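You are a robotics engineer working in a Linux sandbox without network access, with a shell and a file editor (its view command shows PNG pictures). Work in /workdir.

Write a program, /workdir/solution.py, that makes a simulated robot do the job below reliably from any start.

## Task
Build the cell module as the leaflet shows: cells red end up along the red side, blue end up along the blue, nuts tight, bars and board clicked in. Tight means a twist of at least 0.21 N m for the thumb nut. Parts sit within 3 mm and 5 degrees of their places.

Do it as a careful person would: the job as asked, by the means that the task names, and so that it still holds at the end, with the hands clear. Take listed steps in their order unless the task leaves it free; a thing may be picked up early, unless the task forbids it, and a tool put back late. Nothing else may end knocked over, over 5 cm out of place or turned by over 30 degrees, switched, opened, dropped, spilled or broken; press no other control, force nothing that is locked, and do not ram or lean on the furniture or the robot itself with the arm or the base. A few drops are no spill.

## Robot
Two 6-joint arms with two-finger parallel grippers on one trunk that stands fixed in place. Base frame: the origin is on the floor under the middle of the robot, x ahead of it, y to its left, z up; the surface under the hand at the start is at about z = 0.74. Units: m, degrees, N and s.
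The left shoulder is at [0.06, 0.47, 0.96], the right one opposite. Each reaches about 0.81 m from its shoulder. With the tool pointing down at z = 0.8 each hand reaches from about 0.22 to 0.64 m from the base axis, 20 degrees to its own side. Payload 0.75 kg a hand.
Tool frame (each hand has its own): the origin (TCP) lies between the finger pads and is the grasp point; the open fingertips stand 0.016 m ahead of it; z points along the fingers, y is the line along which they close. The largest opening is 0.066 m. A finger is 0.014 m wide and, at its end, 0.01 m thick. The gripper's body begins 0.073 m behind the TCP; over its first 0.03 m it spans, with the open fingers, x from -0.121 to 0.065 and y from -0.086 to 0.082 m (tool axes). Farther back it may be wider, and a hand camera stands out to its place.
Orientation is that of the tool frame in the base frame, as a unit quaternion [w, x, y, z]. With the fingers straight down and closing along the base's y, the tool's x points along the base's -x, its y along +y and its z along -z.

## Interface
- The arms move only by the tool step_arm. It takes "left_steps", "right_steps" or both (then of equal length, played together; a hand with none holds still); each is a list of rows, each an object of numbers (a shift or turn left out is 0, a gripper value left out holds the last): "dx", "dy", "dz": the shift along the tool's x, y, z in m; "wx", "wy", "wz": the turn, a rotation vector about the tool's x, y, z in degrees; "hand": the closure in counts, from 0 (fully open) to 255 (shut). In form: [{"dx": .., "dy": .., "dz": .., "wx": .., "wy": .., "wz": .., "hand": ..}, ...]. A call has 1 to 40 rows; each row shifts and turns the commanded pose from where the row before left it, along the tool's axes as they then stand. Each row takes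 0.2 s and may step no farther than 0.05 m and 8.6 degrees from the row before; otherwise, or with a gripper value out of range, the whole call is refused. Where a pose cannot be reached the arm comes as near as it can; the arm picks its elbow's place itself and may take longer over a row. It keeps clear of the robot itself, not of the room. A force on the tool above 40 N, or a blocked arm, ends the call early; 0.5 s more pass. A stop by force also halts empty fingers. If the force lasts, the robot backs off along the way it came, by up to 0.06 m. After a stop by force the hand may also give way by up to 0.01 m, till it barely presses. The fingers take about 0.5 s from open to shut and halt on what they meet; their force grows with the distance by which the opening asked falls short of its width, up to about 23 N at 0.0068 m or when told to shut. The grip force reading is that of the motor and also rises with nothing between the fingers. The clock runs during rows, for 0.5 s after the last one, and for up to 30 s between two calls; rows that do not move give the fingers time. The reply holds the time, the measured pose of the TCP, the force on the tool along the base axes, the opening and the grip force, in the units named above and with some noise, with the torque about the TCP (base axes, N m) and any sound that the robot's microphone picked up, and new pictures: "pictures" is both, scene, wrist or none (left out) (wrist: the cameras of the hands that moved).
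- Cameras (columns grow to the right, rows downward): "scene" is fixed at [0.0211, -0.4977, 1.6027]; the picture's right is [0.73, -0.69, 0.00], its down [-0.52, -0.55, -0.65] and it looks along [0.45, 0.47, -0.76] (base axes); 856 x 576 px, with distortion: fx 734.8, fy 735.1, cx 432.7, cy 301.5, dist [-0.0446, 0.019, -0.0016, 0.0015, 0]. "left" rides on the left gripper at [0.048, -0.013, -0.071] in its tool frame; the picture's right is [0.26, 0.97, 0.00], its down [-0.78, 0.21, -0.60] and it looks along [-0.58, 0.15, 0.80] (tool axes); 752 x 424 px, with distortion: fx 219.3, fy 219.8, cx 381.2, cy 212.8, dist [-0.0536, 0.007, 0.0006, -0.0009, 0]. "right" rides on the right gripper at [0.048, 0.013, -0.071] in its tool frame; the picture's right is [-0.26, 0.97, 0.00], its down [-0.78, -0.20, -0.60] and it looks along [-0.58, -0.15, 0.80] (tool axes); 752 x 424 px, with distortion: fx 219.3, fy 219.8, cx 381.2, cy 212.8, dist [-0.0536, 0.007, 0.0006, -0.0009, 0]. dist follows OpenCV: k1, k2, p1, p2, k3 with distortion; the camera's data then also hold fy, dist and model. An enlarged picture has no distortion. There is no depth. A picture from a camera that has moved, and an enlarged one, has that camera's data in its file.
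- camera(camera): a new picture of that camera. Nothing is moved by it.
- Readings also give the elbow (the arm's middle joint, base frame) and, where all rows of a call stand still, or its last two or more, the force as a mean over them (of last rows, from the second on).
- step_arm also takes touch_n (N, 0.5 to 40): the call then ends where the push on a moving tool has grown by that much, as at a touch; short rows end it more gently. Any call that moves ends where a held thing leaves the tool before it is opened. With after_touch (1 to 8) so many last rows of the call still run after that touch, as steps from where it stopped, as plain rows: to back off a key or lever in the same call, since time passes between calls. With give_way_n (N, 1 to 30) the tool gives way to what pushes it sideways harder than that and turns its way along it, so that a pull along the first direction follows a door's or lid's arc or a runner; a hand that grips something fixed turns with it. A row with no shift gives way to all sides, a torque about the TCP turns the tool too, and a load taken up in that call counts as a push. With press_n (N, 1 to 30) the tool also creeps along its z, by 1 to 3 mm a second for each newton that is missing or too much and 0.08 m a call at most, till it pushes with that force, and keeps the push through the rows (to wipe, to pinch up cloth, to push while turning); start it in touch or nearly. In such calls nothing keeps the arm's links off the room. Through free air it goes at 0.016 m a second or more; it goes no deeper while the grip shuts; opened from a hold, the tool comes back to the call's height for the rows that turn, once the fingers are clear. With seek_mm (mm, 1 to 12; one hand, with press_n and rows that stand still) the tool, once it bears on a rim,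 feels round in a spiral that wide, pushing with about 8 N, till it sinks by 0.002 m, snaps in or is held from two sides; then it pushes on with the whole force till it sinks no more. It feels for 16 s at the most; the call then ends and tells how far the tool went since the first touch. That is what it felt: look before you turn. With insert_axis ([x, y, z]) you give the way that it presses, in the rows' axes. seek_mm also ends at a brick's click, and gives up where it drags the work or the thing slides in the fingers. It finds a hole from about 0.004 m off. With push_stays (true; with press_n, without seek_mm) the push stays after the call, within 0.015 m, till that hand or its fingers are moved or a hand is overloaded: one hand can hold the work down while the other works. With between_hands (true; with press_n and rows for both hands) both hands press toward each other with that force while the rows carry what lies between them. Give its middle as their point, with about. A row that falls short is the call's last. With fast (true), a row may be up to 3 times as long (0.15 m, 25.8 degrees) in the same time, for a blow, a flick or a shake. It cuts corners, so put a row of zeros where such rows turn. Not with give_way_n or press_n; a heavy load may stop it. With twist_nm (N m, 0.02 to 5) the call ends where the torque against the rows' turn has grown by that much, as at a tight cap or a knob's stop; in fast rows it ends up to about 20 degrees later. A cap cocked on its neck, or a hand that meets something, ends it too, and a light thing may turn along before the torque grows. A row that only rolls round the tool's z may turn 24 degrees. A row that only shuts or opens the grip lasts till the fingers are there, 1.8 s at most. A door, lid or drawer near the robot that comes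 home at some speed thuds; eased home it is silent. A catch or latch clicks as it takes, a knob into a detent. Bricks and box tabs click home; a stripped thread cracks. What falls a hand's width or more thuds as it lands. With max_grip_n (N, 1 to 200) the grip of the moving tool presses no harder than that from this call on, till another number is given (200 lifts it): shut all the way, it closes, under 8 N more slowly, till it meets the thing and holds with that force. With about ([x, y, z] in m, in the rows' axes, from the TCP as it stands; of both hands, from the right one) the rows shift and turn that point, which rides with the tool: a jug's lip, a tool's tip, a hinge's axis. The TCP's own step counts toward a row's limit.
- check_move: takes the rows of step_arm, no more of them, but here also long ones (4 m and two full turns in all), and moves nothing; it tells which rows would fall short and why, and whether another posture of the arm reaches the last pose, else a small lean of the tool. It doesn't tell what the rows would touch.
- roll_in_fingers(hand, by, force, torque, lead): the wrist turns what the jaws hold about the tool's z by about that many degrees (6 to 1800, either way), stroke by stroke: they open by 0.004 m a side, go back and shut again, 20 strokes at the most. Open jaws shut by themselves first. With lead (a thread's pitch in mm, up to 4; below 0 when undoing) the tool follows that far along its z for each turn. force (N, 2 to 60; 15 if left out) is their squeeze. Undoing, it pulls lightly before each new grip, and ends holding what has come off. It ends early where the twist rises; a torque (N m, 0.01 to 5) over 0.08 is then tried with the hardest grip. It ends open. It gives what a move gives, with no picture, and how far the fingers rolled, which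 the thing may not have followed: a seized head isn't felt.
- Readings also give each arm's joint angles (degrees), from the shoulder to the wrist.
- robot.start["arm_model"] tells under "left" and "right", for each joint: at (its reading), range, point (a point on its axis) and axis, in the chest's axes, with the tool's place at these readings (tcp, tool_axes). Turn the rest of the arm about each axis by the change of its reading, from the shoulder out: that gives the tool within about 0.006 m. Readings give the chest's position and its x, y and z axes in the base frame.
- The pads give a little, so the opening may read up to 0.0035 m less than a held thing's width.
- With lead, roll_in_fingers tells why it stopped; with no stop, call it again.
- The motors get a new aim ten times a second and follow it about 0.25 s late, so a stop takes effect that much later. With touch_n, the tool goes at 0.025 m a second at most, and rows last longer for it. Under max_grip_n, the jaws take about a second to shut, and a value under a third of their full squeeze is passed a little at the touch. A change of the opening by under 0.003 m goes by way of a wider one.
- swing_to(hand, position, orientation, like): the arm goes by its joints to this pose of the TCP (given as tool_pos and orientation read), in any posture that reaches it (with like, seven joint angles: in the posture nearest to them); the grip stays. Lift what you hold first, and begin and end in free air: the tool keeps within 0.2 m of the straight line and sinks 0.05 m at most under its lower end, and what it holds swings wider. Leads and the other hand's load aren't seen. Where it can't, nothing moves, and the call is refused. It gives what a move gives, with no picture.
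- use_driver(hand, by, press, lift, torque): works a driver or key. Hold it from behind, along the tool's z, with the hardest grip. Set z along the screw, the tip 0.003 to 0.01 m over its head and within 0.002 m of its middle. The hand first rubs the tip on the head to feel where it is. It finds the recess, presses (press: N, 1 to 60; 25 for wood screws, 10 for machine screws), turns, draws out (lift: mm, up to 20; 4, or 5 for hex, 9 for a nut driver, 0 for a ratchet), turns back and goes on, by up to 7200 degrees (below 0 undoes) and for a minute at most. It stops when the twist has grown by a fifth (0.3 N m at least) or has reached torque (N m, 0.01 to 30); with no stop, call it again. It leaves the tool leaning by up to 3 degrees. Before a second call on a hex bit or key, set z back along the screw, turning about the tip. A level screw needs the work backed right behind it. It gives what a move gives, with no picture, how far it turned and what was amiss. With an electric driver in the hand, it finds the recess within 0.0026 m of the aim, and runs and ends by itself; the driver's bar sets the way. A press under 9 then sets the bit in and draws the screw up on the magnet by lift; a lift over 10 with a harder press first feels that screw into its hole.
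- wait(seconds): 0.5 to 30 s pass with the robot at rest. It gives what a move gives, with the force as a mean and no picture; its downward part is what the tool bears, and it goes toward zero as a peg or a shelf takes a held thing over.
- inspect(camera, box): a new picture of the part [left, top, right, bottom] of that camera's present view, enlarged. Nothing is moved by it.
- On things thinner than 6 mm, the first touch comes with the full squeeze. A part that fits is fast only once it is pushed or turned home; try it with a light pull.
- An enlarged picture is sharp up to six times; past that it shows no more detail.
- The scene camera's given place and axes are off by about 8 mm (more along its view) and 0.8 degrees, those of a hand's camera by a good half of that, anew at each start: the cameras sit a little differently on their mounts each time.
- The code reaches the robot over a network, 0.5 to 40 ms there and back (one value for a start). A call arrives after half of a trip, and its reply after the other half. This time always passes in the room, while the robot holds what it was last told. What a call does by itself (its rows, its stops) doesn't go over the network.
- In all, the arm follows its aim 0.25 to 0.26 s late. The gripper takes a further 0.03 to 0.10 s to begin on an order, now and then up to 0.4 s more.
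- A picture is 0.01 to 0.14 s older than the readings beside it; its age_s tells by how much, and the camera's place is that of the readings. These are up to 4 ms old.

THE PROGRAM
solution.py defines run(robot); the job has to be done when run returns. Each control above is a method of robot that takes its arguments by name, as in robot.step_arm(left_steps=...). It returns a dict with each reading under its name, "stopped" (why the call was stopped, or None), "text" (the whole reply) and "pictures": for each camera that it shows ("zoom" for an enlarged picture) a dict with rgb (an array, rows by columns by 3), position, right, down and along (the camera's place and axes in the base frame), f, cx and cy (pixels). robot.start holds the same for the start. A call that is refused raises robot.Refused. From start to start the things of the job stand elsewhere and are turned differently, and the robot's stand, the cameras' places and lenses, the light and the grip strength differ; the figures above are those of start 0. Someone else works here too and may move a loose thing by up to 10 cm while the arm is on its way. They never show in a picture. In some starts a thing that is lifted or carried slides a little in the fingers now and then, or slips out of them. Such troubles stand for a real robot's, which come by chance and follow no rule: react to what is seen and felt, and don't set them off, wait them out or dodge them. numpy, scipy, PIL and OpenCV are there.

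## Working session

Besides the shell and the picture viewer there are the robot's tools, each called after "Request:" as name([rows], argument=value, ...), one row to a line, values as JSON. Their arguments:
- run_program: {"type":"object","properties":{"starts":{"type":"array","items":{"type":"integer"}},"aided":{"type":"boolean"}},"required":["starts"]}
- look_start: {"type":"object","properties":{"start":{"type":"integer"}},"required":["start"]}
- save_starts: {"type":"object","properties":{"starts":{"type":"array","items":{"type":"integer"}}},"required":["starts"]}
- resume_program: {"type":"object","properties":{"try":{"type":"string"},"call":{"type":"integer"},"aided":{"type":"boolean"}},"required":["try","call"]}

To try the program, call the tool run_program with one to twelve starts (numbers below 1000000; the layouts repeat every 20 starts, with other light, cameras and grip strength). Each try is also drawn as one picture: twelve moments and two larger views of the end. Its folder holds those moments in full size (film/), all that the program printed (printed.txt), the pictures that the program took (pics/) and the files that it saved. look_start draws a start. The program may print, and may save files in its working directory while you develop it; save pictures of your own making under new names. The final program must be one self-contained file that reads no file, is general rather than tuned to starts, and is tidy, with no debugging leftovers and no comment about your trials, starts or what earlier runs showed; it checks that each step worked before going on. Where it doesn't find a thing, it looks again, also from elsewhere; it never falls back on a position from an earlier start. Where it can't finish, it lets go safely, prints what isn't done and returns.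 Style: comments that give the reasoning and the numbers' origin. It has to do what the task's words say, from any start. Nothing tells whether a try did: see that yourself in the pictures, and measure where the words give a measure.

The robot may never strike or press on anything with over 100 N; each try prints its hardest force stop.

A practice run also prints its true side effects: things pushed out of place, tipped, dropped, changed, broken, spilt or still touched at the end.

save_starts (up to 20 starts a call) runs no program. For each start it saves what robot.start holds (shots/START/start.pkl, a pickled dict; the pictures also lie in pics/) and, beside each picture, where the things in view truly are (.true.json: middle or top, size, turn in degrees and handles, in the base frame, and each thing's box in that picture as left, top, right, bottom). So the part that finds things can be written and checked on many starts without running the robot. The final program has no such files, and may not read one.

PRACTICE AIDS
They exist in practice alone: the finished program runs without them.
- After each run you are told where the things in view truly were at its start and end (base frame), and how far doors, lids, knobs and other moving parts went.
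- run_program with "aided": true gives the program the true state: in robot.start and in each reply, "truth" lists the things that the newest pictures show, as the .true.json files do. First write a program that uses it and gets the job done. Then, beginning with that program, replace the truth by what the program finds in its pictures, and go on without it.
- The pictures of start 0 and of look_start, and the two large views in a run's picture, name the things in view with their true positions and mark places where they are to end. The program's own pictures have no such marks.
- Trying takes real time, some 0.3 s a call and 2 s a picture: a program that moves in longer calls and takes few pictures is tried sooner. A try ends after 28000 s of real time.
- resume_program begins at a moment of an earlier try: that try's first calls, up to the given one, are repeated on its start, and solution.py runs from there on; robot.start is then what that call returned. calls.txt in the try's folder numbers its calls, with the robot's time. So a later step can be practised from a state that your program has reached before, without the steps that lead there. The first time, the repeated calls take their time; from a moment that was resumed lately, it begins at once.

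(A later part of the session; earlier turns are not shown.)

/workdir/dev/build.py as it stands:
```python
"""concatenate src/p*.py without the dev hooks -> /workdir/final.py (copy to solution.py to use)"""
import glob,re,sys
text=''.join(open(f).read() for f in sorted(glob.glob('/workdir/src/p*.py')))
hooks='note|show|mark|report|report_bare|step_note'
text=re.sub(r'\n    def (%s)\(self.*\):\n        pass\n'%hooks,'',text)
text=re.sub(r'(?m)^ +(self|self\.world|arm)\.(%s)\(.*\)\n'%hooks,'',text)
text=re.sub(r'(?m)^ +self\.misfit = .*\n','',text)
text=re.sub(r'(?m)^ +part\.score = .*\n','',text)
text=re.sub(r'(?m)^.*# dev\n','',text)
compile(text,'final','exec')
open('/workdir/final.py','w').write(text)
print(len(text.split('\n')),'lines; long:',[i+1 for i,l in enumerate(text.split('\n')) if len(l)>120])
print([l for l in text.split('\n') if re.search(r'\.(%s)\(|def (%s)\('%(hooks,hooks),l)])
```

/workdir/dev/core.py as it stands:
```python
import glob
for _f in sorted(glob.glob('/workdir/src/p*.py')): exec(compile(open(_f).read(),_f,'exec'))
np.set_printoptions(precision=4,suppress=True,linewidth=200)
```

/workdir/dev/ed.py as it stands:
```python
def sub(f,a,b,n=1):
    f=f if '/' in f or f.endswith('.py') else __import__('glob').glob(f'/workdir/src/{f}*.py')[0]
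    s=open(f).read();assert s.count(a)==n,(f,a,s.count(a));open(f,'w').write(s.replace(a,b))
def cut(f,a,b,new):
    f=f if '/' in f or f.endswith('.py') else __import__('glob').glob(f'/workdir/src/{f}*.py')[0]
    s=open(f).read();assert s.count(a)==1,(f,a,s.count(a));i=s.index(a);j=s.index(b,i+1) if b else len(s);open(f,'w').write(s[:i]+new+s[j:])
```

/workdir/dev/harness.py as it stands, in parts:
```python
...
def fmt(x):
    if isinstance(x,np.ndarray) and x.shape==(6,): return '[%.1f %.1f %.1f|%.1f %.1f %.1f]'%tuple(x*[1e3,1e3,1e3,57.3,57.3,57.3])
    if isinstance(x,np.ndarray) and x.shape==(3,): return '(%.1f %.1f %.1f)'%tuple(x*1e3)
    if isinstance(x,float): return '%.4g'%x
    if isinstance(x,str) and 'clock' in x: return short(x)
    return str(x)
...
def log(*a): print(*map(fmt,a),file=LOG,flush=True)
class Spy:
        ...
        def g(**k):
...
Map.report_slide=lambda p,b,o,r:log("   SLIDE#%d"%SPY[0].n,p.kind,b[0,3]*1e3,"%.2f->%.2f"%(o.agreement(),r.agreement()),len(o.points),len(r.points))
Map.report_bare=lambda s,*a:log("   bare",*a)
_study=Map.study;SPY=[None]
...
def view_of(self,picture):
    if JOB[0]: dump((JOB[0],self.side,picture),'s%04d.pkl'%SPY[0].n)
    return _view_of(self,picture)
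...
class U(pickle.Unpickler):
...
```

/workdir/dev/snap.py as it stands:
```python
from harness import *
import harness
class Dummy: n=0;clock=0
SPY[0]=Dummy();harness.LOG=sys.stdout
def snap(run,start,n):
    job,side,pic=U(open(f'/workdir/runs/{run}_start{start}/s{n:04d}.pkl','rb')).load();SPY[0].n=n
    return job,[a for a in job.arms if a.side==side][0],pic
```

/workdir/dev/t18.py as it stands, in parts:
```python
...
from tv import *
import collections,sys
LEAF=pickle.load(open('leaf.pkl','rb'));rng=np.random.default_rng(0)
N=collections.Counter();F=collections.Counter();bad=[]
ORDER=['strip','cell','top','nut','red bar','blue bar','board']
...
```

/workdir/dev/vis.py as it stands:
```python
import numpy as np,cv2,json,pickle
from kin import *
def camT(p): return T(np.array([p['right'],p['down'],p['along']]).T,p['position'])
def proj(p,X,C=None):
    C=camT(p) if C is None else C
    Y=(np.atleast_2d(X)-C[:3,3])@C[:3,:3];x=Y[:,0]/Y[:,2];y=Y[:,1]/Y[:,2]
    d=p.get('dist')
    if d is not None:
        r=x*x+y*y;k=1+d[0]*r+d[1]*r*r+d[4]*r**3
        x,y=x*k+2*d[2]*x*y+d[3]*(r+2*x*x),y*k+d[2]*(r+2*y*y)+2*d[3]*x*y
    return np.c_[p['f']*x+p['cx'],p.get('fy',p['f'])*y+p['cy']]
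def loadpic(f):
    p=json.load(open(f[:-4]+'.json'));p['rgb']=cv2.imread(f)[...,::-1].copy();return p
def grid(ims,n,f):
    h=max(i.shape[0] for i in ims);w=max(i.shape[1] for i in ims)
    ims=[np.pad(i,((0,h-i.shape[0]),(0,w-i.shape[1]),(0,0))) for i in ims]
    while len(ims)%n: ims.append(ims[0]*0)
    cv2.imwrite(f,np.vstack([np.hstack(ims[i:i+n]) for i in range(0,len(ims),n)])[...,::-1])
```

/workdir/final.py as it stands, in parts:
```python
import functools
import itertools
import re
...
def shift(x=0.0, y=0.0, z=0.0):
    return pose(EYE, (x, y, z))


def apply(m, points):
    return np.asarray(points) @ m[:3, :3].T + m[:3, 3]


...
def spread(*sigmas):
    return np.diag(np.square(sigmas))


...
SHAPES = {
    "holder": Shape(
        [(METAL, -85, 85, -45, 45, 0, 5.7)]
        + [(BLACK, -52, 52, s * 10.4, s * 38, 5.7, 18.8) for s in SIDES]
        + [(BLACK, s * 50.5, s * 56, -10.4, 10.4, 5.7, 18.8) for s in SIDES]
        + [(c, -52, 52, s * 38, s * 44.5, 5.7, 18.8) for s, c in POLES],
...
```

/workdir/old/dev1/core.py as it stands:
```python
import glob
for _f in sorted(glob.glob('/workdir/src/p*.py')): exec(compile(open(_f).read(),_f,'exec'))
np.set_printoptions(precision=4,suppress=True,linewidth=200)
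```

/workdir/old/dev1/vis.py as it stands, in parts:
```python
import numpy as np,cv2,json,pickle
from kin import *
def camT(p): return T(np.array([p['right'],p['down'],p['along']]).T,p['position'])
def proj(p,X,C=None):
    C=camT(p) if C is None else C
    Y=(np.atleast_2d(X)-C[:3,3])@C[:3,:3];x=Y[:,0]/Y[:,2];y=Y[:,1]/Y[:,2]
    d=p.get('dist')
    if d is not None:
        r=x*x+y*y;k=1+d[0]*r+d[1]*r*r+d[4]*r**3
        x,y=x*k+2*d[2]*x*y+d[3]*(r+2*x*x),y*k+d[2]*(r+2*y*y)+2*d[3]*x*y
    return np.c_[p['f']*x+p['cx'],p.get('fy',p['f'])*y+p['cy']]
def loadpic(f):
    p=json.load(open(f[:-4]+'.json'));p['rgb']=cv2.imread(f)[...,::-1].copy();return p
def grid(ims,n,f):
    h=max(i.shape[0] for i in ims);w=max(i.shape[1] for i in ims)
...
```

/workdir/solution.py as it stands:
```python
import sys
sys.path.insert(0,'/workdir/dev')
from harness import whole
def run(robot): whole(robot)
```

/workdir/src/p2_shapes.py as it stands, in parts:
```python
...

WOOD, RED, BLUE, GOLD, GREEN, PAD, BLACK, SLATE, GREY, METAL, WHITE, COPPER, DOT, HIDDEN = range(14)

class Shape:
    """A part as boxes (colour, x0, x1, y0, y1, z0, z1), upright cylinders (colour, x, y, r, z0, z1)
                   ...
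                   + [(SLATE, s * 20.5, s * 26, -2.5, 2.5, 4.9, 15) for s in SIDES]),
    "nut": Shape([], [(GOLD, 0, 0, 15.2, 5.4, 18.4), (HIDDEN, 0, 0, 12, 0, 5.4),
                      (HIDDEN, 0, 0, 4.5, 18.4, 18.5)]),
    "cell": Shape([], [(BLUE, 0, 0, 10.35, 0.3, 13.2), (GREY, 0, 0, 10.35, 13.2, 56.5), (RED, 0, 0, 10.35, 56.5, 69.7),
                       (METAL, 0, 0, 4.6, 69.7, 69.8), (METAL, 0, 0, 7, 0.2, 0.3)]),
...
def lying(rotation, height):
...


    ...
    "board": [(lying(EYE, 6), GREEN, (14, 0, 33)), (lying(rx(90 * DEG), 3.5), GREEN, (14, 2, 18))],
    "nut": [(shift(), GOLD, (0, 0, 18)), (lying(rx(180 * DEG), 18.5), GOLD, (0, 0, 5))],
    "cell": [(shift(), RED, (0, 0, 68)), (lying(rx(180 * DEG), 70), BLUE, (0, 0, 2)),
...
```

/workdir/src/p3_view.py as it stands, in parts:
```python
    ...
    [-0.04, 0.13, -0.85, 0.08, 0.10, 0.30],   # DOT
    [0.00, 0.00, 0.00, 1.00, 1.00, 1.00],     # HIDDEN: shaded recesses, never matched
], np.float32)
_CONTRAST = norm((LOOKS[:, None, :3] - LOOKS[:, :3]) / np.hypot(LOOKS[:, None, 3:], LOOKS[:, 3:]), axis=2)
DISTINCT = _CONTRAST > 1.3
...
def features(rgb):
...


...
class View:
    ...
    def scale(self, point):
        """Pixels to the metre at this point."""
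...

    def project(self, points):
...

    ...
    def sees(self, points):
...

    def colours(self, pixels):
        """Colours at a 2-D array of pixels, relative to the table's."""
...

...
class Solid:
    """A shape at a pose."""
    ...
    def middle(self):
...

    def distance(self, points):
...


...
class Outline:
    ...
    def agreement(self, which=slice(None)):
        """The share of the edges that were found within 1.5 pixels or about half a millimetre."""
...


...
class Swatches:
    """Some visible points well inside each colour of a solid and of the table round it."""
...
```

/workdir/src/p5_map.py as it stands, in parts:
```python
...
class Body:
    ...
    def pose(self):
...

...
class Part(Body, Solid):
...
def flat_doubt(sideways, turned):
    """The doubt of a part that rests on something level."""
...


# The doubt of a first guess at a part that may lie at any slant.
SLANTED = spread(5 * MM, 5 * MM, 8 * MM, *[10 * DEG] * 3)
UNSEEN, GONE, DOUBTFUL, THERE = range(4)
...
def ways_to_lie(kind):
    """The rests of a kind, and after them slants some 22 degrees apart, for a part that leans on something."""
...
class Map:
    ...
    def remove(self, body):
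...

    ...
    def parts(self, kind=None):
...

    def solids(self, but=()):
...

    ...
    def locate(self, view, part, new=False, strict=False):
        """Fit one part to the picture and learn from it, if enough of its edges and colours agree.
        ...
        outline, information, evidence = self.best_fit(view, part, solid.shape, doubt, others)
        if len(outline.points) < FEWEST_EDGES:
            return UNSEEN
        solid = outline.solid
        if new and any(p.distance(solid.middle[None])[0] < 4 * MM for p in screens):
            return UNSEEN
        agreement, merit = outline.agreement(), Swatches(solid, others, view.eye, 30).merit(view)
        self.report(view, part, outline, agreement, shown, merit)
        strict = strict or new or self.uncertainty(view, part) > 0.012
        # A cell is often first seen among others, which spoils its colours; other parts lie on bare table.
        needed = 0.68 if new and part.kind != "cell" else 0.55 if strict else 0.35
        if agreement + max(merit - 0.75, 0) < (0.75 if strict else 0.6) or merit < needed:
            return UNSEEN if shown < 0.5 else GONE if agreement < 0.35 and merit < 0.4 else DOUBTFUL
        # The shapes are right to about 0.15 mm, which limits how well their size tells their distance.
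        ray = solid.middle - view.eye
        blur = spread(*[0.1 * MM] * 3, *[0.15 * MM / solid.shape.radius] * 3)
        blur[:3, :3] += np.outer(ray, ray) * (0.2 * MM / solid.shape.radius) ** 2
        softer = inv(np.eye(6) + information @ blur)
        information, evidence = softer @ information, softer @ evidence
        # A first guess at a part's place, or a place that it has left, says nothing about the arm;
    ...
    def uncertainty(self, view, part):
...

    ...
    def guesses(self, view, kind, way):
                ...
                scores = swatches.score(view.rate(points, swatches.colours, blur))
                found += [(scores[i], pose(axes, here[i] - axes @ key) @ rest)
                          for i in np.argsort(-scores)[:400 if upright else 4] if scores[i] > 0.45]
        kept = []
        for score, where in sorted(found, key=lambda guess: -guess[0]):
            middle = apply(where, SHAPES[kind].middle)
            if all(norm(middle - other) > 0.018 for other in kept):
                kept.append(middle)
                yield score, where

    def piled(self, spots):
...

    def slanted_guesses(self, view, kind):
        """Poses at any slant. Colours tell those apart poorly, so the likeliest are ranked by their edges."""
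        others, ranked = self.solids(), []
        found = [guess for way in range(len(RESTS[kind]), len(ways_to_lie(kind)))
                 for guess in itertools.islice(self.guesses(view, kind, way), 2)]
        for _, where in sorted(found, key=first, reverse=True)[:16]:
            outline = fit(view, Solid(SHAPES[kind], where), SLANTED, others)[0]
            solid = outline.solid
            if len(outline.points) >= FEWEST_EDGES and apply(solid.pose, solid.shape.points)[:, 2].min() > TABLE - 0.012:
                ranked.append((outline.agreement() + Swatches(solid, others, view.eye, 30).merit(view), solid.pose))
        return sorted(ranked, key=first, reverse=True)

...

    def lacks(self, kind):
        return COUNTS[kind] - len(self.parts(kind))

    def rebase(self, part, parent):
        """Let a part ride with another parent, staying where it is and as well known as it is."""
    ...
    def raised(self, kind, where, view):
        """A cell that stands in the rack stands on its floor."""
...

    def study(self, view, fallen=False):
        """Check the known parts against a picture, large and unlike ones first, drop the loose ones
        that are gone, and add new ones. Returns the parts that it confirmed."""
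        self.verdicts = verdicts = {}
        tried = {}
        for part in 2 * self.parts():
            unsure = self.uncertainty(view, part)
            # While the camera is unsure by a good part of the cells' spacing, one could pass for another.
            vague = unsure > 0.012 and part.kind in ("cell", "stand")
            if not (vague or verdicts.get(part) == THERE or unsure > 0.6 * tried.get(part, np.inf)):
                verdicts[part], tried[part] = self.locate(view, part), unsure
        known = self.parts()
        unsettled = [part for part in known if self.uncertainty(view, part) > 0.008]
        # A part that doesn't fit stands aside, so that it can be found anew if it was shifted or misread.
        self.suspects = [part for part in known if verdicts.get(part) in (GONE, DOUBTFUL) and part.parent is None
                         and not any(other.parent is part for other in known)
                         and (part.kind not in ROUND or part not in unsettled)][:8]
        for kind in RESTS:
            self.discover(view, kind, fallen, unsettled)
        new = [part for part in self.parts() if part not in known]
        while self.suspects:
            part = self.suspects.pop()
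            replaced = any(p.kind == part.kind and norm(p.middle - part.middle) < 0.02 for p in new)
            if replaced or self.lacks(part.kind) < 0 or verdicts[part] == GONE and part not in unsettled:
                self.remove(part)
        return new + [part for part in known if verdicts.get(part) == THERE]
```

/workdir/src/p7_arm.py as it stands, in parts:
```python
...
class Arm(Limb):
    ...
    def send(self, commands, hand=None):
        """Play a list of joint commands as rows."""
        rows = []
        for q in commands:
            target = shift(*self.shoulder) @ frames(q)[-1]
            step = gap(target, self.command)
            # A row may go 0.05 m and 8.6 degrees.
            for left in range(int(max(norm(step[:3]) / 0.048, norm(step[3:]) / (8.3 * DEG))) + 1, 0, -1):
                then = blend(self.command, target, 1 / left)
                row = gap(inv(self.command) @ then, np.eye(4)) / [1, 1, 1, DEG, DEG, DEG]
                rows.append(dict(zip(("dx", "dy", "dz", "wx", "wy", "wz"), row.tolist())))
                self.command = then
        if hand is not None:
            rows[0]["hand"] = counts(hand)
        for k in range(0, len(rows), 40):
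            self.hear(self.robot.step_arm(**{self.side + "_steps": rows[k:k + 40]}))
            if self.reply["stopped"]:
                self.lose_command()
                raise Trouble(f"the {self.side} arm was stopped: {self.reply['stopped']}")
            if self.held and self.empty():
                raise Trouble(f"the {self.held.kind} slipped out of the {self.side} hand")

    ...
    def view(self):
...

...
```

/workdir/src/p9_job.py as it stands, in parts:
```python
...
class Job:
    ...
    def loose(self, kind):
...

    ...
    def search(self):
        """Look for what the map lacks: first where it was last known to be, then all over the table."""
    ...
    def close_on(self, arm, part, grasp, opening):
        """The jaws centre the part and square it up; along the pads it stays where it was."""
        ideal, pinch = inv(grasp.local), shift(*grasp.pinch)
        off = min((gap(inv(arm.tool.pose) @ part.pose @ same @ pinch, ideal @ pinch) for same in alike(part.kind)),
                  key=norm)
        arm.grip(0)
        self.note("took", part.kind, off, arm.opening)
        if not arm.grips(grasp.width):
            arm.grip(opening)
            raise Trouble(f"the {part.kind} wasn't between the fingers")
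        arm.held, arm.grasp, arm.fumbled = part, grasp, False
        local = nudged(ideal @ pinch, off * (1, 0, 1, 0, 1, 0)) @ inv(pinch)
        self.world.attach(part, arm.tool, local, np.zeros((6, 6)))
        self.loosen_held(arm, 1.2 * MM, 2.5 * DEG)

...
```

```bash
cd /workdir/dev && cat > /tmp/s1.py <<'E'
from snap import *
from vis import grid
import time
os.chdir('/tmp');ims=[]
for n in (618,621):
    job,arm,pic=snap('023','50',n);w=job.world;w.tumbled={'nut'}
    for p in job.loose('nut'): w.remove(p)
    v=arm.view_of(pic);t=time.time()
    w.study(v,True);print('t',time.time()-t)
    for p in job.loose('nut'): print(p.middle,p.pose[:3,2]);w.remove(p)
    ims.append(cv2.imread('/tmp/o%04d.jpg'%n)[...,::-1])
    t=time.time()
    for s,wh in w.slanted_guesses(v,'nut')[:8]: print('%.2f'%s,apply(wh,SHAPES['nut'].middle).round(4),wh[:3,2].round(2))
    print('t',time.time()-t)
grid(ims,2,'/workdir/v/a.png')
E
PYTHONPATH=. python /tmp/s1.py; cd /workdir; python dev/build.py
```

```text
2358 lines; long: [999, 1441, 1498, 2173]
[]Traceback (most recent call last):
  File "/tmp/s1.py", line 1, in <module>
    from snap import *
  File "/workdir/dev/snap.py", line 1, in <module>
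    from harness import *
  File "/workdir/dev/harness.py", line 5, in <module>
    import core
  File "/workdir/dev/core.py", line 2, in <module>
    for _f in sorted(glob.glob('/workdir/src/p*.py')): exec(compile(open(_f).read(),_f,'exec'))
                                                       ~~~~^^^^^^^^^^^^^^^^^^^^^^^^^^^^^^^^^^^^
  File "/workdir/src/p1_geom.py", line 5, in <module>
    import cv2
ModuleNotFoundError: No module named 'cv2'
```

View /workdir/v/a.png

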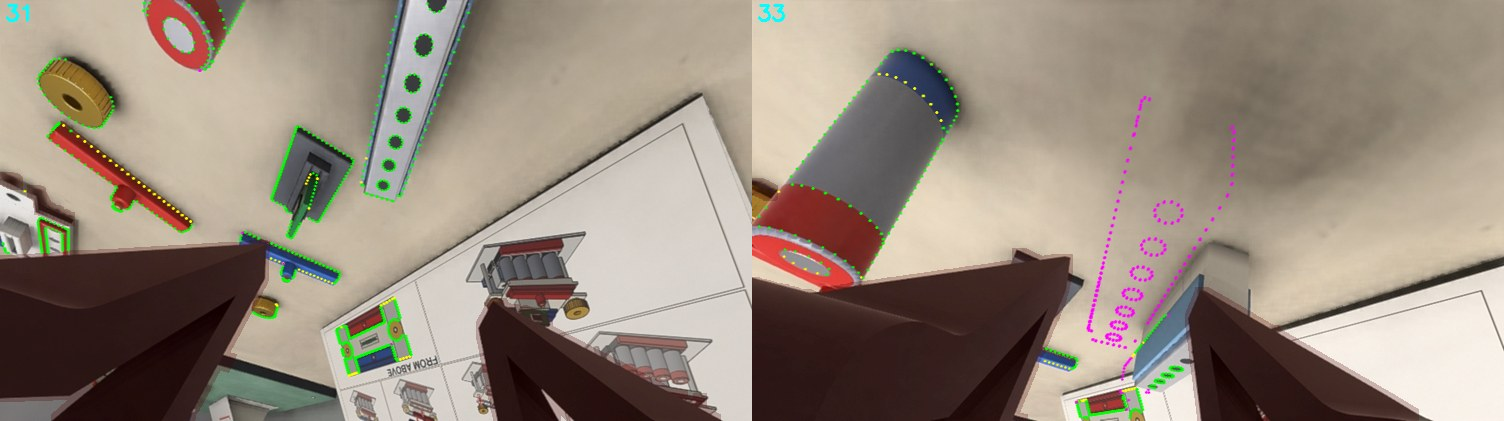

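```bash
cd /workdir/dev && echo $PYTHONPATH; PYTHONPATH=$PYTHONPATH:/workdir/dev python /tmp/s1.py
```

```text
   look#618 5 +nut=0.85/0.73/0.9 
t 0.6431498527526855
[ 0.715  -0.1814  0.7492] [ 0.0001 -0.0001 -1.    ]
1.82 [ 0.7124 -0.1793  0.7521] [ 0.22 -0.66 -0.72]
1.79 [ 0.7072 -0.1857  0.7583] [-0.49 -0.25  0.84]
1.66 [ 0.7109 -0.1812  0.7526] [-0.04 -1.    0.02]
1.64 [ 0.7071 -0.1844  0.7584] [ 0.18 -0.84  0.52]
1.62 [ 0.7062 -0.1876  0.7644] [-0.7  -0.71 -0.1 ]
1.61 [ 0.7084 -0.1856  0.7569] [-0.44  0.25  0.86]
1.60 [ 0.7159 -0.1813  0.7415] [-0.13  0.1   0.99]
1.58 [ 0.7139 -0.182   0.7505] [ 0.12  0.08 -0.99]
t 0.8294742107391357
   look#621 1 leaflet=0.58/0.77/1.0 +nut=0.76/0.73/1.0 
t 1.7827696800231934
[ 0.7741 -0.1377  0.7492] [ 0.0002 -0.0002 -1.    ]
1.81 [ 0.709  -0.1806  0.7561] [-0.3  -0.84  0.45]
t 0.832707405090332
```

View /workdir/v/a.png

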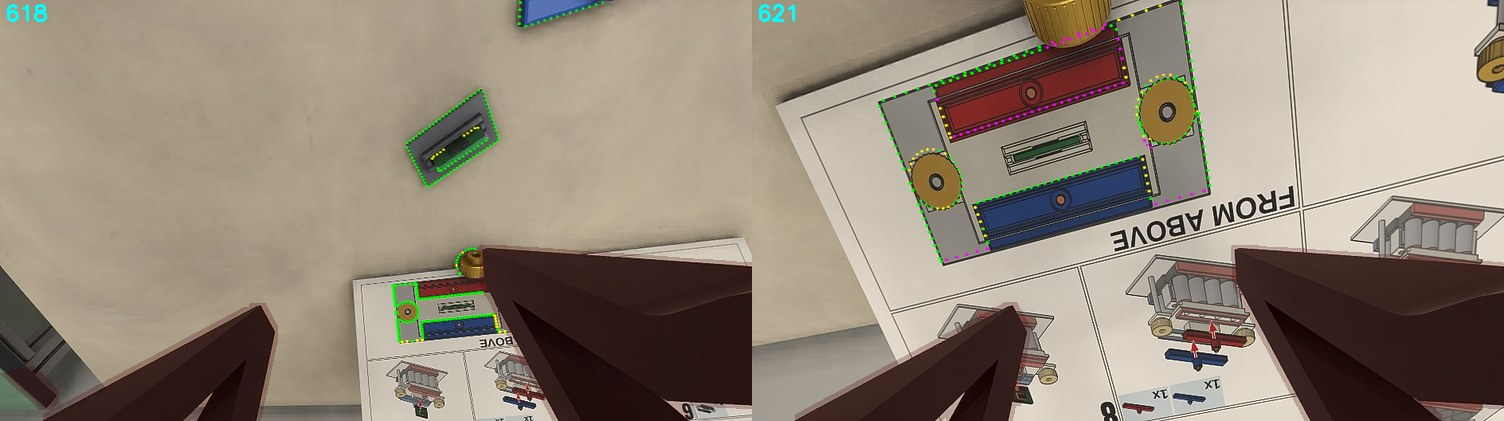

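```bash
cd /workdir/dev && cat > /tmp/s2.py <<'E'
from snap import *
from vis import grid
ims=[]
job,arm,pic=snap('023','50',618);im=pic['rgb'][225:305,430:530];ims.append(cv2.resize(im,None,fx=6,fy=6,interpolation=cv2.INTER_CUBIC))
job,arm,pic=snap('023','50',621);im=pic['rgb'][0:80,265:365];ims.append(cv2.resize(im,None,fx=6,fy=6,interpolation=cv2.INTER_CUBIC))
job,arm,pic=snap('023','50',614);im=pic['rgb'][160:400,220:520];ims.append(cv2.resize(im,None,fx=2,fy=2,interpolation=cv2.INTER_CUBIC))
job,arm,pic=snap('023','50',602);im=pic['rgb'][140:380,220:520];ims.append(cv2.resize(im,None,fx=2,fy=2,interpolation=cv2.INTER_CUBIC))
grid(ims,2,'/workdir/v/a.png')
E
PYTHONPATH=$PYTHONPATH:/workdir/dev python /tmp/s2.py; grep -n -i nut ../shots/0/pics/*scene.true.json | head -5
```

```text
runs/021: press() added for click parts, wider spots, 2-stop routes, confirm()
1:{"time_s": 0.0, "things": [{"name": "black cell holder", "centre": [0.356, -0.038, 0.788], "size": [0.172, 0.092, 0.097], "yaw": 84.0, "tilt": 0, "foot_top_z": [0.74, 0.837], "box": [320, 325, 393, 438]}, {"name": "round cell", "centre": [0.339, 0.288, 0.775], "size": [0.021, 0.021, 0.07], "yaw": 59.0, "tilt": 0, "foot_top_z": [0.74, 0.81], "box": [223, 247, 246, 286]}, {"name": "round cell", "centre": [0.457, 0.302, 0.78], "size": [0.021, 0.021, 0.07], "yaw": -76.0, "tilt": 0, "foot_top_z": [0.745, 0.815], "box": [281, 204, 298, 237]}, {"name": "round cell", "centre": [0.469, 0.253, 0.78], "size": [0.021, 0.021, 0.07], "yaw": -76.0, "tilt": 0, "foot_top_z": [0.745, 0.815], "box": [304, 216, 322, 249]}, {"name": "round cell", "centre": [0.324, 0.088, 0.775], "size": [0.021, 0.021, 0.07], "yaw": -92.0, "tilt": 0, "foot_top_z": [0.74, 0.81], "box": [293, 325, 315, 367]}, {"name": "round cell", "centre": [0.498,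 0.364, 0.78], "size": [0.021, 0.021, 0.07], "yaw": -76.0, "tilt": 0, "foot_top_z": [0.745, 0.815], "box": [279, 175, 296, 206]}, {"name": "round cell", "centre": [0.51, 0.315, 0.78], "size": [0.021, 0.021, 0.07], "yaw": -76.0, "tilt": 0, "foot_top_z": [0.745, 0.815], "box": [302, 185, 319, 217]}, {"name": "round cell", "centre": [0.522, 0.267, 0.78], "size": [0.021, 0.021, 0.07], "yaw": -76.0, "tilt": 0, "foot_top_z": [0.745, 0.815], "box": [327, 196, 343, 230]}, {"name": "round cell", "centre": [0.513, -0.029, 0.775], "size": [0.021, 0.021, 0.07], "yaw": 141.0, "tilt": 0, "foot_top_z": [0.74, 0.81], "box": [458, 303, 465, 341]}, {"name": "cooling strip", "centre": [0.527, 0.107, 0.762], "size": [0.1, 0.025, 0.044], "yaw": 43.0, "tilt": 0, "foot_top_z": [0.74, 0.784]}, {"name": "white top holder", "centre": [0.372, -0.243, 0.756], "size": [0.164, 0.078, 0.032], "yaw": -62.0, "tilt": 0, "foot_top_z": [0.74, 0.772], "box": [444, 471, 563, 521]}, {"name": "thumb nut", "centre": [0.463, -0.114, 0.749], "size": [0.03, 0.03, 0.019], "yaw": 174.0, "tilt": 0, "foot_top_z": [0.74, 0.759], "box": [464, 374, 486, 397]}, {"name": "red collector bar", "centre": [0.49, -0.405, 0.755], "size": [0.1, 0.014, 0.031], "yaw": 101.0, "tilt": 0, "foot_top_z": [0.74, 0.771], "box": [618, 490, 698, 547]}, {"name": "thumb nut", "centre": [0.536, -0.279, 0.749], "size": [0.03, 0.03, 0.019], "yaw": -122.0, "tilt": 0, "foot_top_z": [0.74, 0.759], "box": [589, 417, 614, 442]}, {"name": "blue collector bar", "centre": [0.593, -0.28, 0.755], "size": [0.1, 0.014, 0.031], "yaw": -79.0, "tilt": 0, "foot_top_z": [0.74, 0.771], "box": [591, 384, 663, 431]}, {"name": "green monitor board", "centre": [0.502, -0.183, 0.764], "size": [0.04, 0.007, 0.036], "yaw": -88.0, "tilt": 0, "foot_top_z": [0.746, 0.782],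 "box": [517, 379, 544, 409]}]}
```

View /workdir/v/a.png

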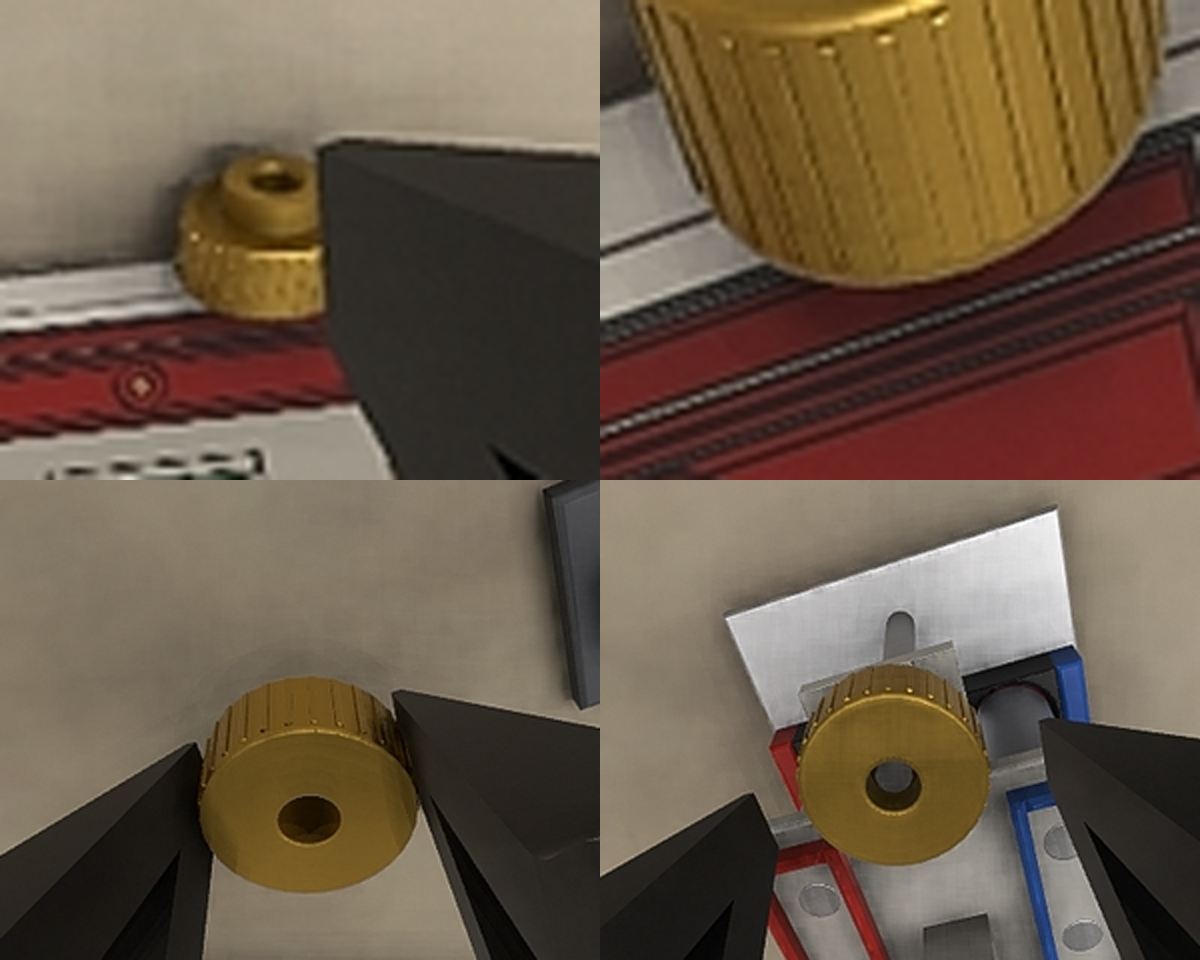

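```bash
cd /workdir/runs && for d in 02[0-3]_start*; do grep -n "left the tool" $d/spy.txt | while read l; do n=$(echo "$l" | grep -o '#[0-9]*' | head -1 | tr -d '#'); k=$(awk -v n=$n '$1+0<=n && $3=="took" {k=$4; t=$2} END{print k,t}' $d/log.txt); echo "$d $k $(echo $l | cut -c1-130)"; done; done | sed 's/step_arm//; s/F \[[^]]*\]//' ; grep -c "slid" 02[0-3]_start*/log.txt | grep -v ":0"; grep -h "no longer" 02[0-3]_start*/log.txt
```

```text
021_start8 cell t=595 303: #329 t=602  l 8 [0.4241, 0.3112, 0.9438]  w 0.0 stopped in row 8 (left hand): the held thing left t
021_start8 top t=894 461: #496 t=897  r 10 [0.4622, -0.439, 0.8028]  w 0.0002 stopped in row 1 (right hand): the held thing le
022_start23 strip t=95 25: #39 t=108  l 8 [0.33, -0.0621, 0.8035]  w 0.0 stopped in row 8 (left hand): the held thing left the 
022_start39 cell t=318 86: #121 t=320  l 1 [0.3819, 0.1513, 0.8394]  w 0.0 stopped in row 1 (left hand): the held thing left t
023_start44 cell t=784 431: #464 t=788  l 8 [0.3394, -0.0224, 0.9204]  w 0.0 stopped in row 8 (left hand): the held thing left 
023_start50 nut t=1026 571: #615 t=1032  r 11 [0.6411, -0.3042, 0.9562]  w 0.0001 heard: thud / stopped in row 11 (right han
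023_start51 cell t=232 100: #124 t=237  r 8 [0.3459, 0.0519, 0.9312]  w 0.0 stopped in row 8 (right hand): the held thing l
023_start52 cell t=476 277: #289 t=478  l 1 [0.3033, 0.2865, 0.8381]  w 0.0001 stopped in row 1 (left hand): the held thing lef
023_start52 nut t=859 517: #535 t=862  r 1 [0.544, -0.2653, 0.7906]  w 0.0001 stopped in row 1 (right hand): the held thing 
023_start56 cell t=389 234: #247 t=391  l 1 [0.3516, 0.2746, 0.8411]  w 0.0002 stopped in row 1 (left hand): the held thing lef
023_start59 strip t=101 24: #39 t=107  l 9 [0.2806, 0.1421, 0.902]  w 0.0001 stopped in row 8 (left hand): the held thing left t
023_start59 cell t=523 257: #289 t=525  r 1 [0.3418, 0.0656, 0.8334]  w 0.0001 stopped in row 1 (right hand): the held thing l
020_start13/log.txt:94
020_start14/log.txt:13
020_start3/log.txt:4
020_start4/log.txt:11
020_start5/log.txt:3
021_start11/log.txt:1
021_start12/log.txt:1
021_start4/log.txt:9
021_start8/log.txt:2
022_start21/log.txt:1
022_start22/log.txt:6
022_start25/log.txt:1
022_start26/log.txt:1
022_start28/log.txt:7
022_start34/log.txt:1
022_start36/log.txt:3
023_start51/log.txt:2
588 t=1002 TROUBLE the nut was no longer where it had been seen
100 t=292 TROUBLE the strip was no longer where it had been seen
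570 t=962 TROUBLE the top was no longer where it had been seen
29 t=88 TROUBLE the strip was no longer where it had been seen
402 t=704 TROUBLE the top was no longer where it had been seen
47 t=153 TROUBLE the strip was no longer where it had been seen
378 t=635 TROUBLE the top was no longer where it had been seen
47 t=154 TROUBLE the strip was no longer where it had been seen
33 t=94 TROUBLE the strip was no longer where it had been seen
```

```bash
cd /workdir/dev && cat > /tmp/s3.py <<'E'
from snap import *
from vis import grid
import glob
ims=[];F=[]
for st in (43,44,47,51,55,57):
    L=open(f'/workdir/runs/023_start{st}/log.txt').read()
    have=np.array(sorted(int(f[-8:-4]) for f in glob.glob(f'/workdir/runs/023_start{st}/s[0-9]*.pkl')))
    n0=int(re.search(r'(\d+) t=\d+ fetch nut',L).group(1));k=np.searchsorted(have,n0)
    for n in [have[1],have[8],*have[k+1:k+8]]:
        job,arm,pic=snap('023',st,n);v=arm.view_of(pic);harness.LOG=open('/dev/null','w')
        for p in job.world.study(v,True):
            if p.kind!='nut' or not v.sees(p.middle[None])[0]: continue
            c=v.project(apply(p.pose,(0,0,.0184)));s=v.scale(p.middle)*.022
            ims.append(cv2.warpAffine(v.rgb,np.array([[60/s,0,60-c[0]*60/s],[0,60/s,60-c[1]*60/s]]),(120,120),flags=cv2.INTER_CUBIC))
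            a=np.linspace(0,2*np.pi,12);pts=apply(p.pose,np.c_[.003*np.cos(a),.003*np.sin(a),.0184+0*a])
            F.append(features(v.colours(v.project(pts)[None]))[0])
F=np.concatenate(F);print(F.mean(0),F.std(0))
grid(ims[:48],12,'/workdir/v/a.png')
E
cd /tmp; PYTHONPATH=$PYTHONPATH:/workdir/dev python /tmp/s3.py
```

```text
Traceback (most recent call last):
  File "/tmp/s3.py", line 11, in <module>
    for p in job.world.study(v,True):
             ~~~~~~~~~~~~~~~^^^^^^^^
  File "/workdir/dev/harness.py", line 51, in study
    before=self.parts();r=_study(self,view,*a,**k);show(view)
                          ~~~~~~^^^^^^^^^^^^^^^^^^
  File "/workdir/src/p5_map.py", line 416, in study
    self.discover(view, kind, fallen, unsettled)
    ~~~~~~~~~~~~~^^^^^^^^^^^^^^^^^^^^^^^^^^^^^^^
  File "/workdir/src/p5_map.py", line 339, in discover
    for way in range(rests + (kind in self.tumbled) if fallen else 1):
                                      ^^^^^^^^^^^^
AttributeError: 'Map' object has no attribute 'tumbled'
```

View /workdir/v/a.png

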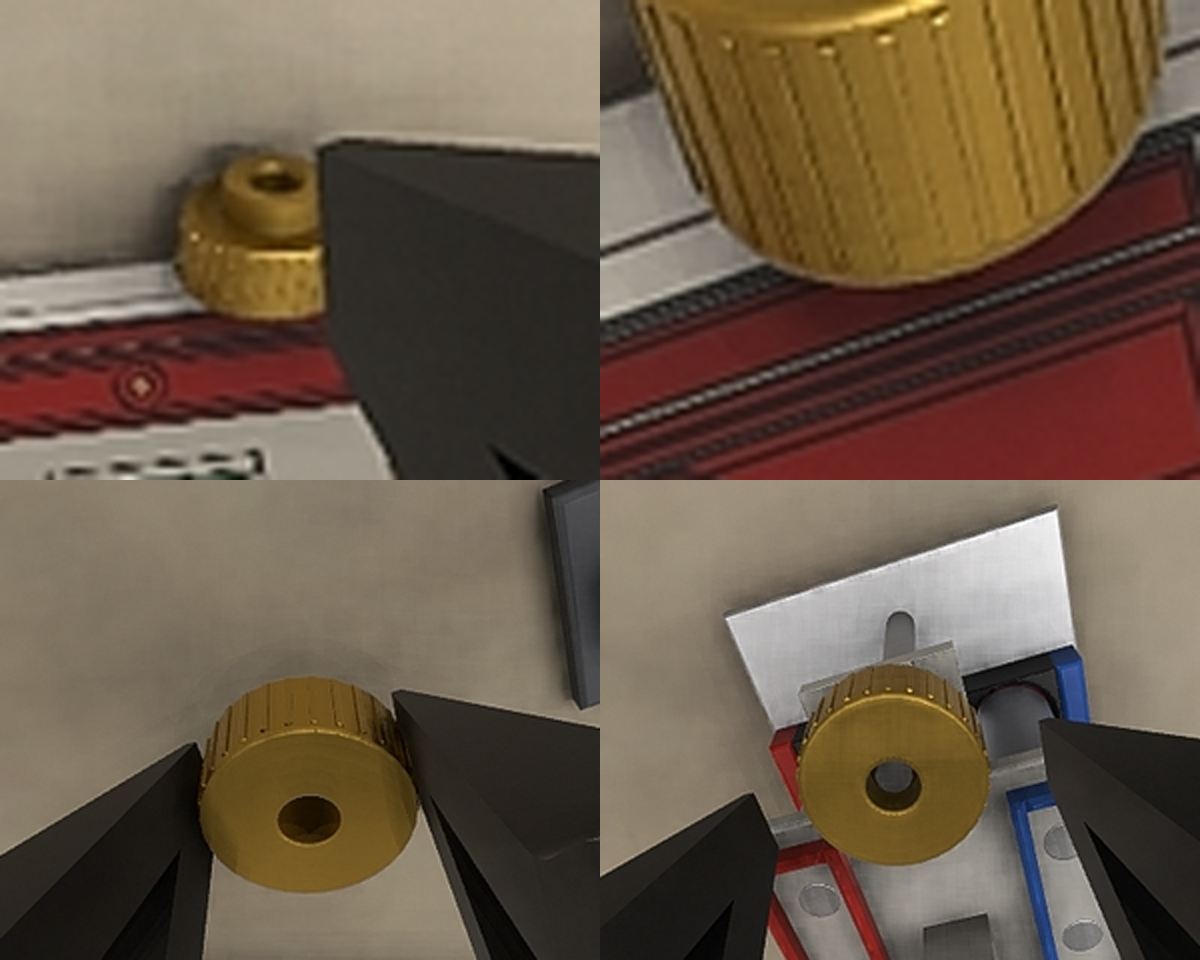

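```bash
cd /workdir/dev && cat >> harness.py <<'E'
_load=U.load
def load(s):
    o=_load(s);job=o[0] if isinstance(o,tuple) else o
    job.world.__dict__.setdefault('tumbled',set());return o
U.load=load
E
cd /tmp; PYTHONPATH=$PYTHONPATH:/workdir/dev python /tmp/s3.py
```

```text
[ 0.2491 -0.8933 -1.3974] [0.0986 0.3689 0.3185]
```

View /workdir/v/a.png

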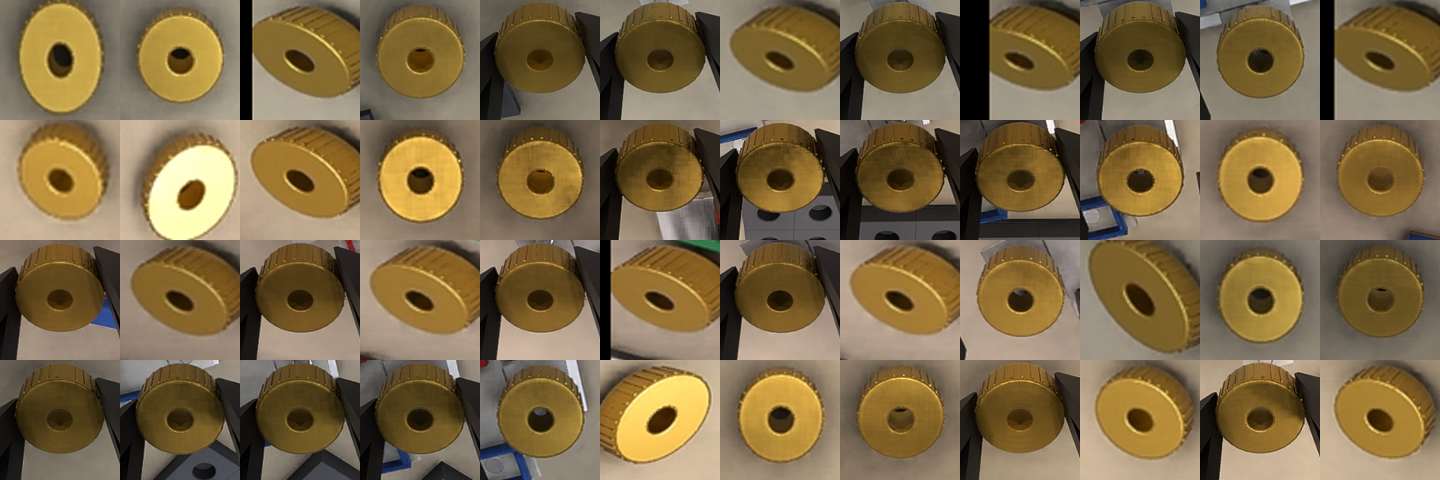

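```bash
cd /workdir && cp -r src old/src_023b && cat > /tmp/e.py <<'E'
from ed import *
sub('p2','DOT, HIDDEN = range(14)','DOT, HIDDEN, BORE = range(15)')
cut('p2','    "nut": Shape([], [(GOLD','    "cell": Shape([], [(BLUE, 0, 0, 10.35','''    "nut": Shape([], [(GOLD, 0, 0, 15.2, 5.4, 18.4), (GOLD, 0, 0, 8.6, 0, 5.4),
                      (BORE, 0, 0, 4.4, 18.4, 18.5), (BORE, 0, 0, 4.4, -0.1, 0)]),
''')
sub('p2','''(lying(rx(180 * DEG), 18.5), GOLD, (0, 0, 5))],''','''(lying(rx(180 * DEG), 18.5), GOLD, (0, 0, 5)),
            (lying(rx(90 * DEG), 15.2), GOLD, (0, 14, 12))],''')
sub('p3','''never matched
''','''never matched
    [0.25, -0.80, -1.35, 0.12, 0.35, 0.38],   # BORE: the hole in a nut, matched at its rim alone
''')
cut('p5','    def slanted_guesses(','    def lacks(','''    def ranked_guesses(self, view, kind):
        """Ways and poses of a part that may lie anyhow. Colours tell those apart poorly, so the likeliest are
        ranked by their edges. A slant is freer to fit than a rest, and has to do clearly better."""
        others, rests, ranked = self.solids(), len(RESTS[kind]), []
        for ways, doubt, handicap in ((range(rests), LEVEL, 0), (range(rests, len(ways_to_lie(kind))), SLANTED, 0.1)):
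            if max(map(first, ranked), default=0) > 1.8:
                break
            found = [(score, way, where) for way in ways
                     for score, where in itertools.islice(self.guesses(view, kind, way), 2 if handicap else 4)]
            for _, way, where in sorted(found, key=first, reverse=True)[:16]:
                outline = fit(view, Solid(SHAPES[kind], where), doubt, others)[0]
                solid = outline.solid
                sunk = TABLE - apply(solid.pose, solid.shape.points)[:, 2].min()
                if len(outline.points) >= FEWEST_EDGES and sunk < 0.012:
                    merit = Swatches(solid, others, view.eye, 30).merit(view)
                    ranked.append((outline.agreement() + merit - handicap, way, solid.pose))
        Map.report_ranked(ranked)  # dev
        return [guess[1:] for guess in sorted(ranked, key=first, reverse=True)]

    def discover(self, view, kind, fallen, unsettled):
        """Add the parts of this kind that the picture shows and the map lacks."""
        rests, failures = len(RESTS[kind]), collections.Counter()
        guesses = ((way, where) for way in range(rests if fallen else 1)
                   for _, where in itertools.takewhile(lambda _: failures[way] < 5, self.guesses(view, kind, way)))
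        for way, where in self.ranked_guesses(view, kind) if kind in self.tumbled else guesses:
            middle = apply(where, SHAPES[kind].middle)[None]
            if any(p.distance(middle)[0] < (0.04 if p in unsettled and p.kind == kind else 4 * MM)
                   for p in self.parts() if p.kind not in ("rack", "stand")):
                continue
            part = self.add(Part(kind, where), LEVEL if way < rests else SLANTED)
            part.score = 1
            self.tie(part, view)
            new = [part]
            if kind == "board" and way == 0 and self.lacks("stand"):
                new.append(self.add(Part("stand", shift(z=-6 * MM)), flat_doubt(MM, DEG)))
                new[1].parent = part
            if self.locate(view, part, new=True) == THERE:
                for other in new[1:]:
                    self.rebase(other, None)
            else:
                failures[way] += 1
                for body in new:
                    self.remove(body)
            if not self.lacks(kind):
                break

''')
sub('p5','''                yield score, where
''','''                yield score, where if slanted else self.raised(kind, where, view)
''')
sub('p5','''# The doubt of a first guess at a part that may lie at any slant.
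SLANTED = spread(5 * MM, 5 * MM, 8 * MM, *[10 * DEG] * 3)''','''# The doubt of a first guess at a part in one of its rests, and at one that may lie at any slant.
LEVEL, SLANTED = flat_doubt(5 * MM, 4 * DEG), spread(5 * MM, 5 * MM, 8 * MM, *[10 * DEG] * 3)''')
sub('p5','''        for kind in RESTS:
            self.discover(view, kind, fallen, unsettled)
''','''        for kind in RESTS:
            if self.lacks(kind):
                self.discover(view, kind, fallen, unsettled)
            # The parts that are printed on the leaflet must not be taken for real ones.
            if kind == "leaflet" and self.lacks(kind):
                self.suspects = [part for part in self.suspects if part.kind != kind]
''')
sub('p5','''        strict = strict or new or self.uncertainty(view, part) > 0.012
''','''        strict = strict or new or self.uncertainty(view, part) > 0.012
        # A nut looks nearly the same either way up.
        strict = strict or part.kind == "nut" and part.kind in self.tumbled and part.parent is None
''')
sub('p1','import functools\n','import collections\nimport functools\n')
sub('p9','''        arm.held, arm.grasp, arm.fumbled = part, grasp, False
''','''        arm.held, arm.grasp, arm.fumbled = part, grasp, False
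        self.world.tumbled.discard(part.kind)
''')
sub('/workdir/dev/harness.py','Map.report_bare=','''Map.report_ranked=lambda r:r and log("   ranked#%d"%SPY[0].n,*['%.2f:w%d'%g[:2]+fmt(g[2][:3,3]) for g in sorted(r,key=first,reverse=True)[:4]])
Map.report_bare=''')
E
PYTHONPATH=dev python /tmp/e.py; cat > /tmp/s4.py <<'E'
from snap import *
import glob
os.chdir('/tmp');A=[]
def rep(self,view,part,o,ag,shown,me):
    if part is not None and part.kind=='nut' and not getattr(part,'score',0): A.append((ag,me,shown,part.parent is None,isinstance(part.parent,Part),SPY[0].n,st))
    if part is not None: part.score=0
Map.report=rep;harness.LOG=open('/dev/null','w')
for st in (43,44,47,51,55,57):
    L=open(f'/workdir/runs/023_start{st}/log.txt').read()
    have=np.array(sorted(int(f[-8:-4]) for f in glob.glob(f'/workdir/runs/023_start{st}/s[0-9]*.pkl')))
    n0=int(re.search(r'(\d+) t=\d+ fetch nut',L).group(1));k=np.searchsorted(have,n0)
    for n in [*have[1:12:2],*have[k+1:k+26]]:
        job,arm,pic=snap('023',st,n);v=arm.view_of(pic);job.world.study(v,True)
A=np.array(A)
for name,m in (('loose',A[:,3]>0),('seated',A[:,4]>0),('held',A[:,3]+A[:,4]==0)):
    print(name,m.sum(),np.percentile(A[m,0],[0,5,15,50]).round(2),np.percentile(A[m,1],[0,5,15,50]).round(2))
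E
cd /tmp; PYTHONPATH=$PYTHONPATH:/workdir/dev python /tmp/s4.py; cat /workdir/dev/core.py; sed -i "s#'/workdir/src/p\*.py'#__import__('os').environ.get('SRC','/workdir/src')+'/p*.py'#" /workdir/dev/core.py; SRC=/workdir/old/src_023b PYTHONPATH=$PYTHONPATH:/workdir/dev python /tmp/s4.py
```

```text
loose 99 [0.59 0.76 0.88 0.96] [0.64 0.84 0.94 0.99]
seated 70 [0.54 0.76 0.81 0.87] [0.57 0.78 0.88 1.  ]
held 52 [0.72 0.86 0.91 1.  ] [0.87 0.9  0.96 0.99]
import glob
for _f in sorted(glob.glob('/workdir/src/p*.py')): exec(compile(open(_f).read(),_f,'exec'))
np.set_printoptions(precision=4,suppress=True,linewidth=200)
loose 97 [0.47 0.71 0.86 0.97] [0.58 0.89 0.96 1.  ]
seated 70 [0.73 0.77 0.81 0.89] [0.71 0.81 0.88 0.96]
held 51 [0.6  0.82 0.95 1.  ] [0.91 0.94 0.97 0.99]
```

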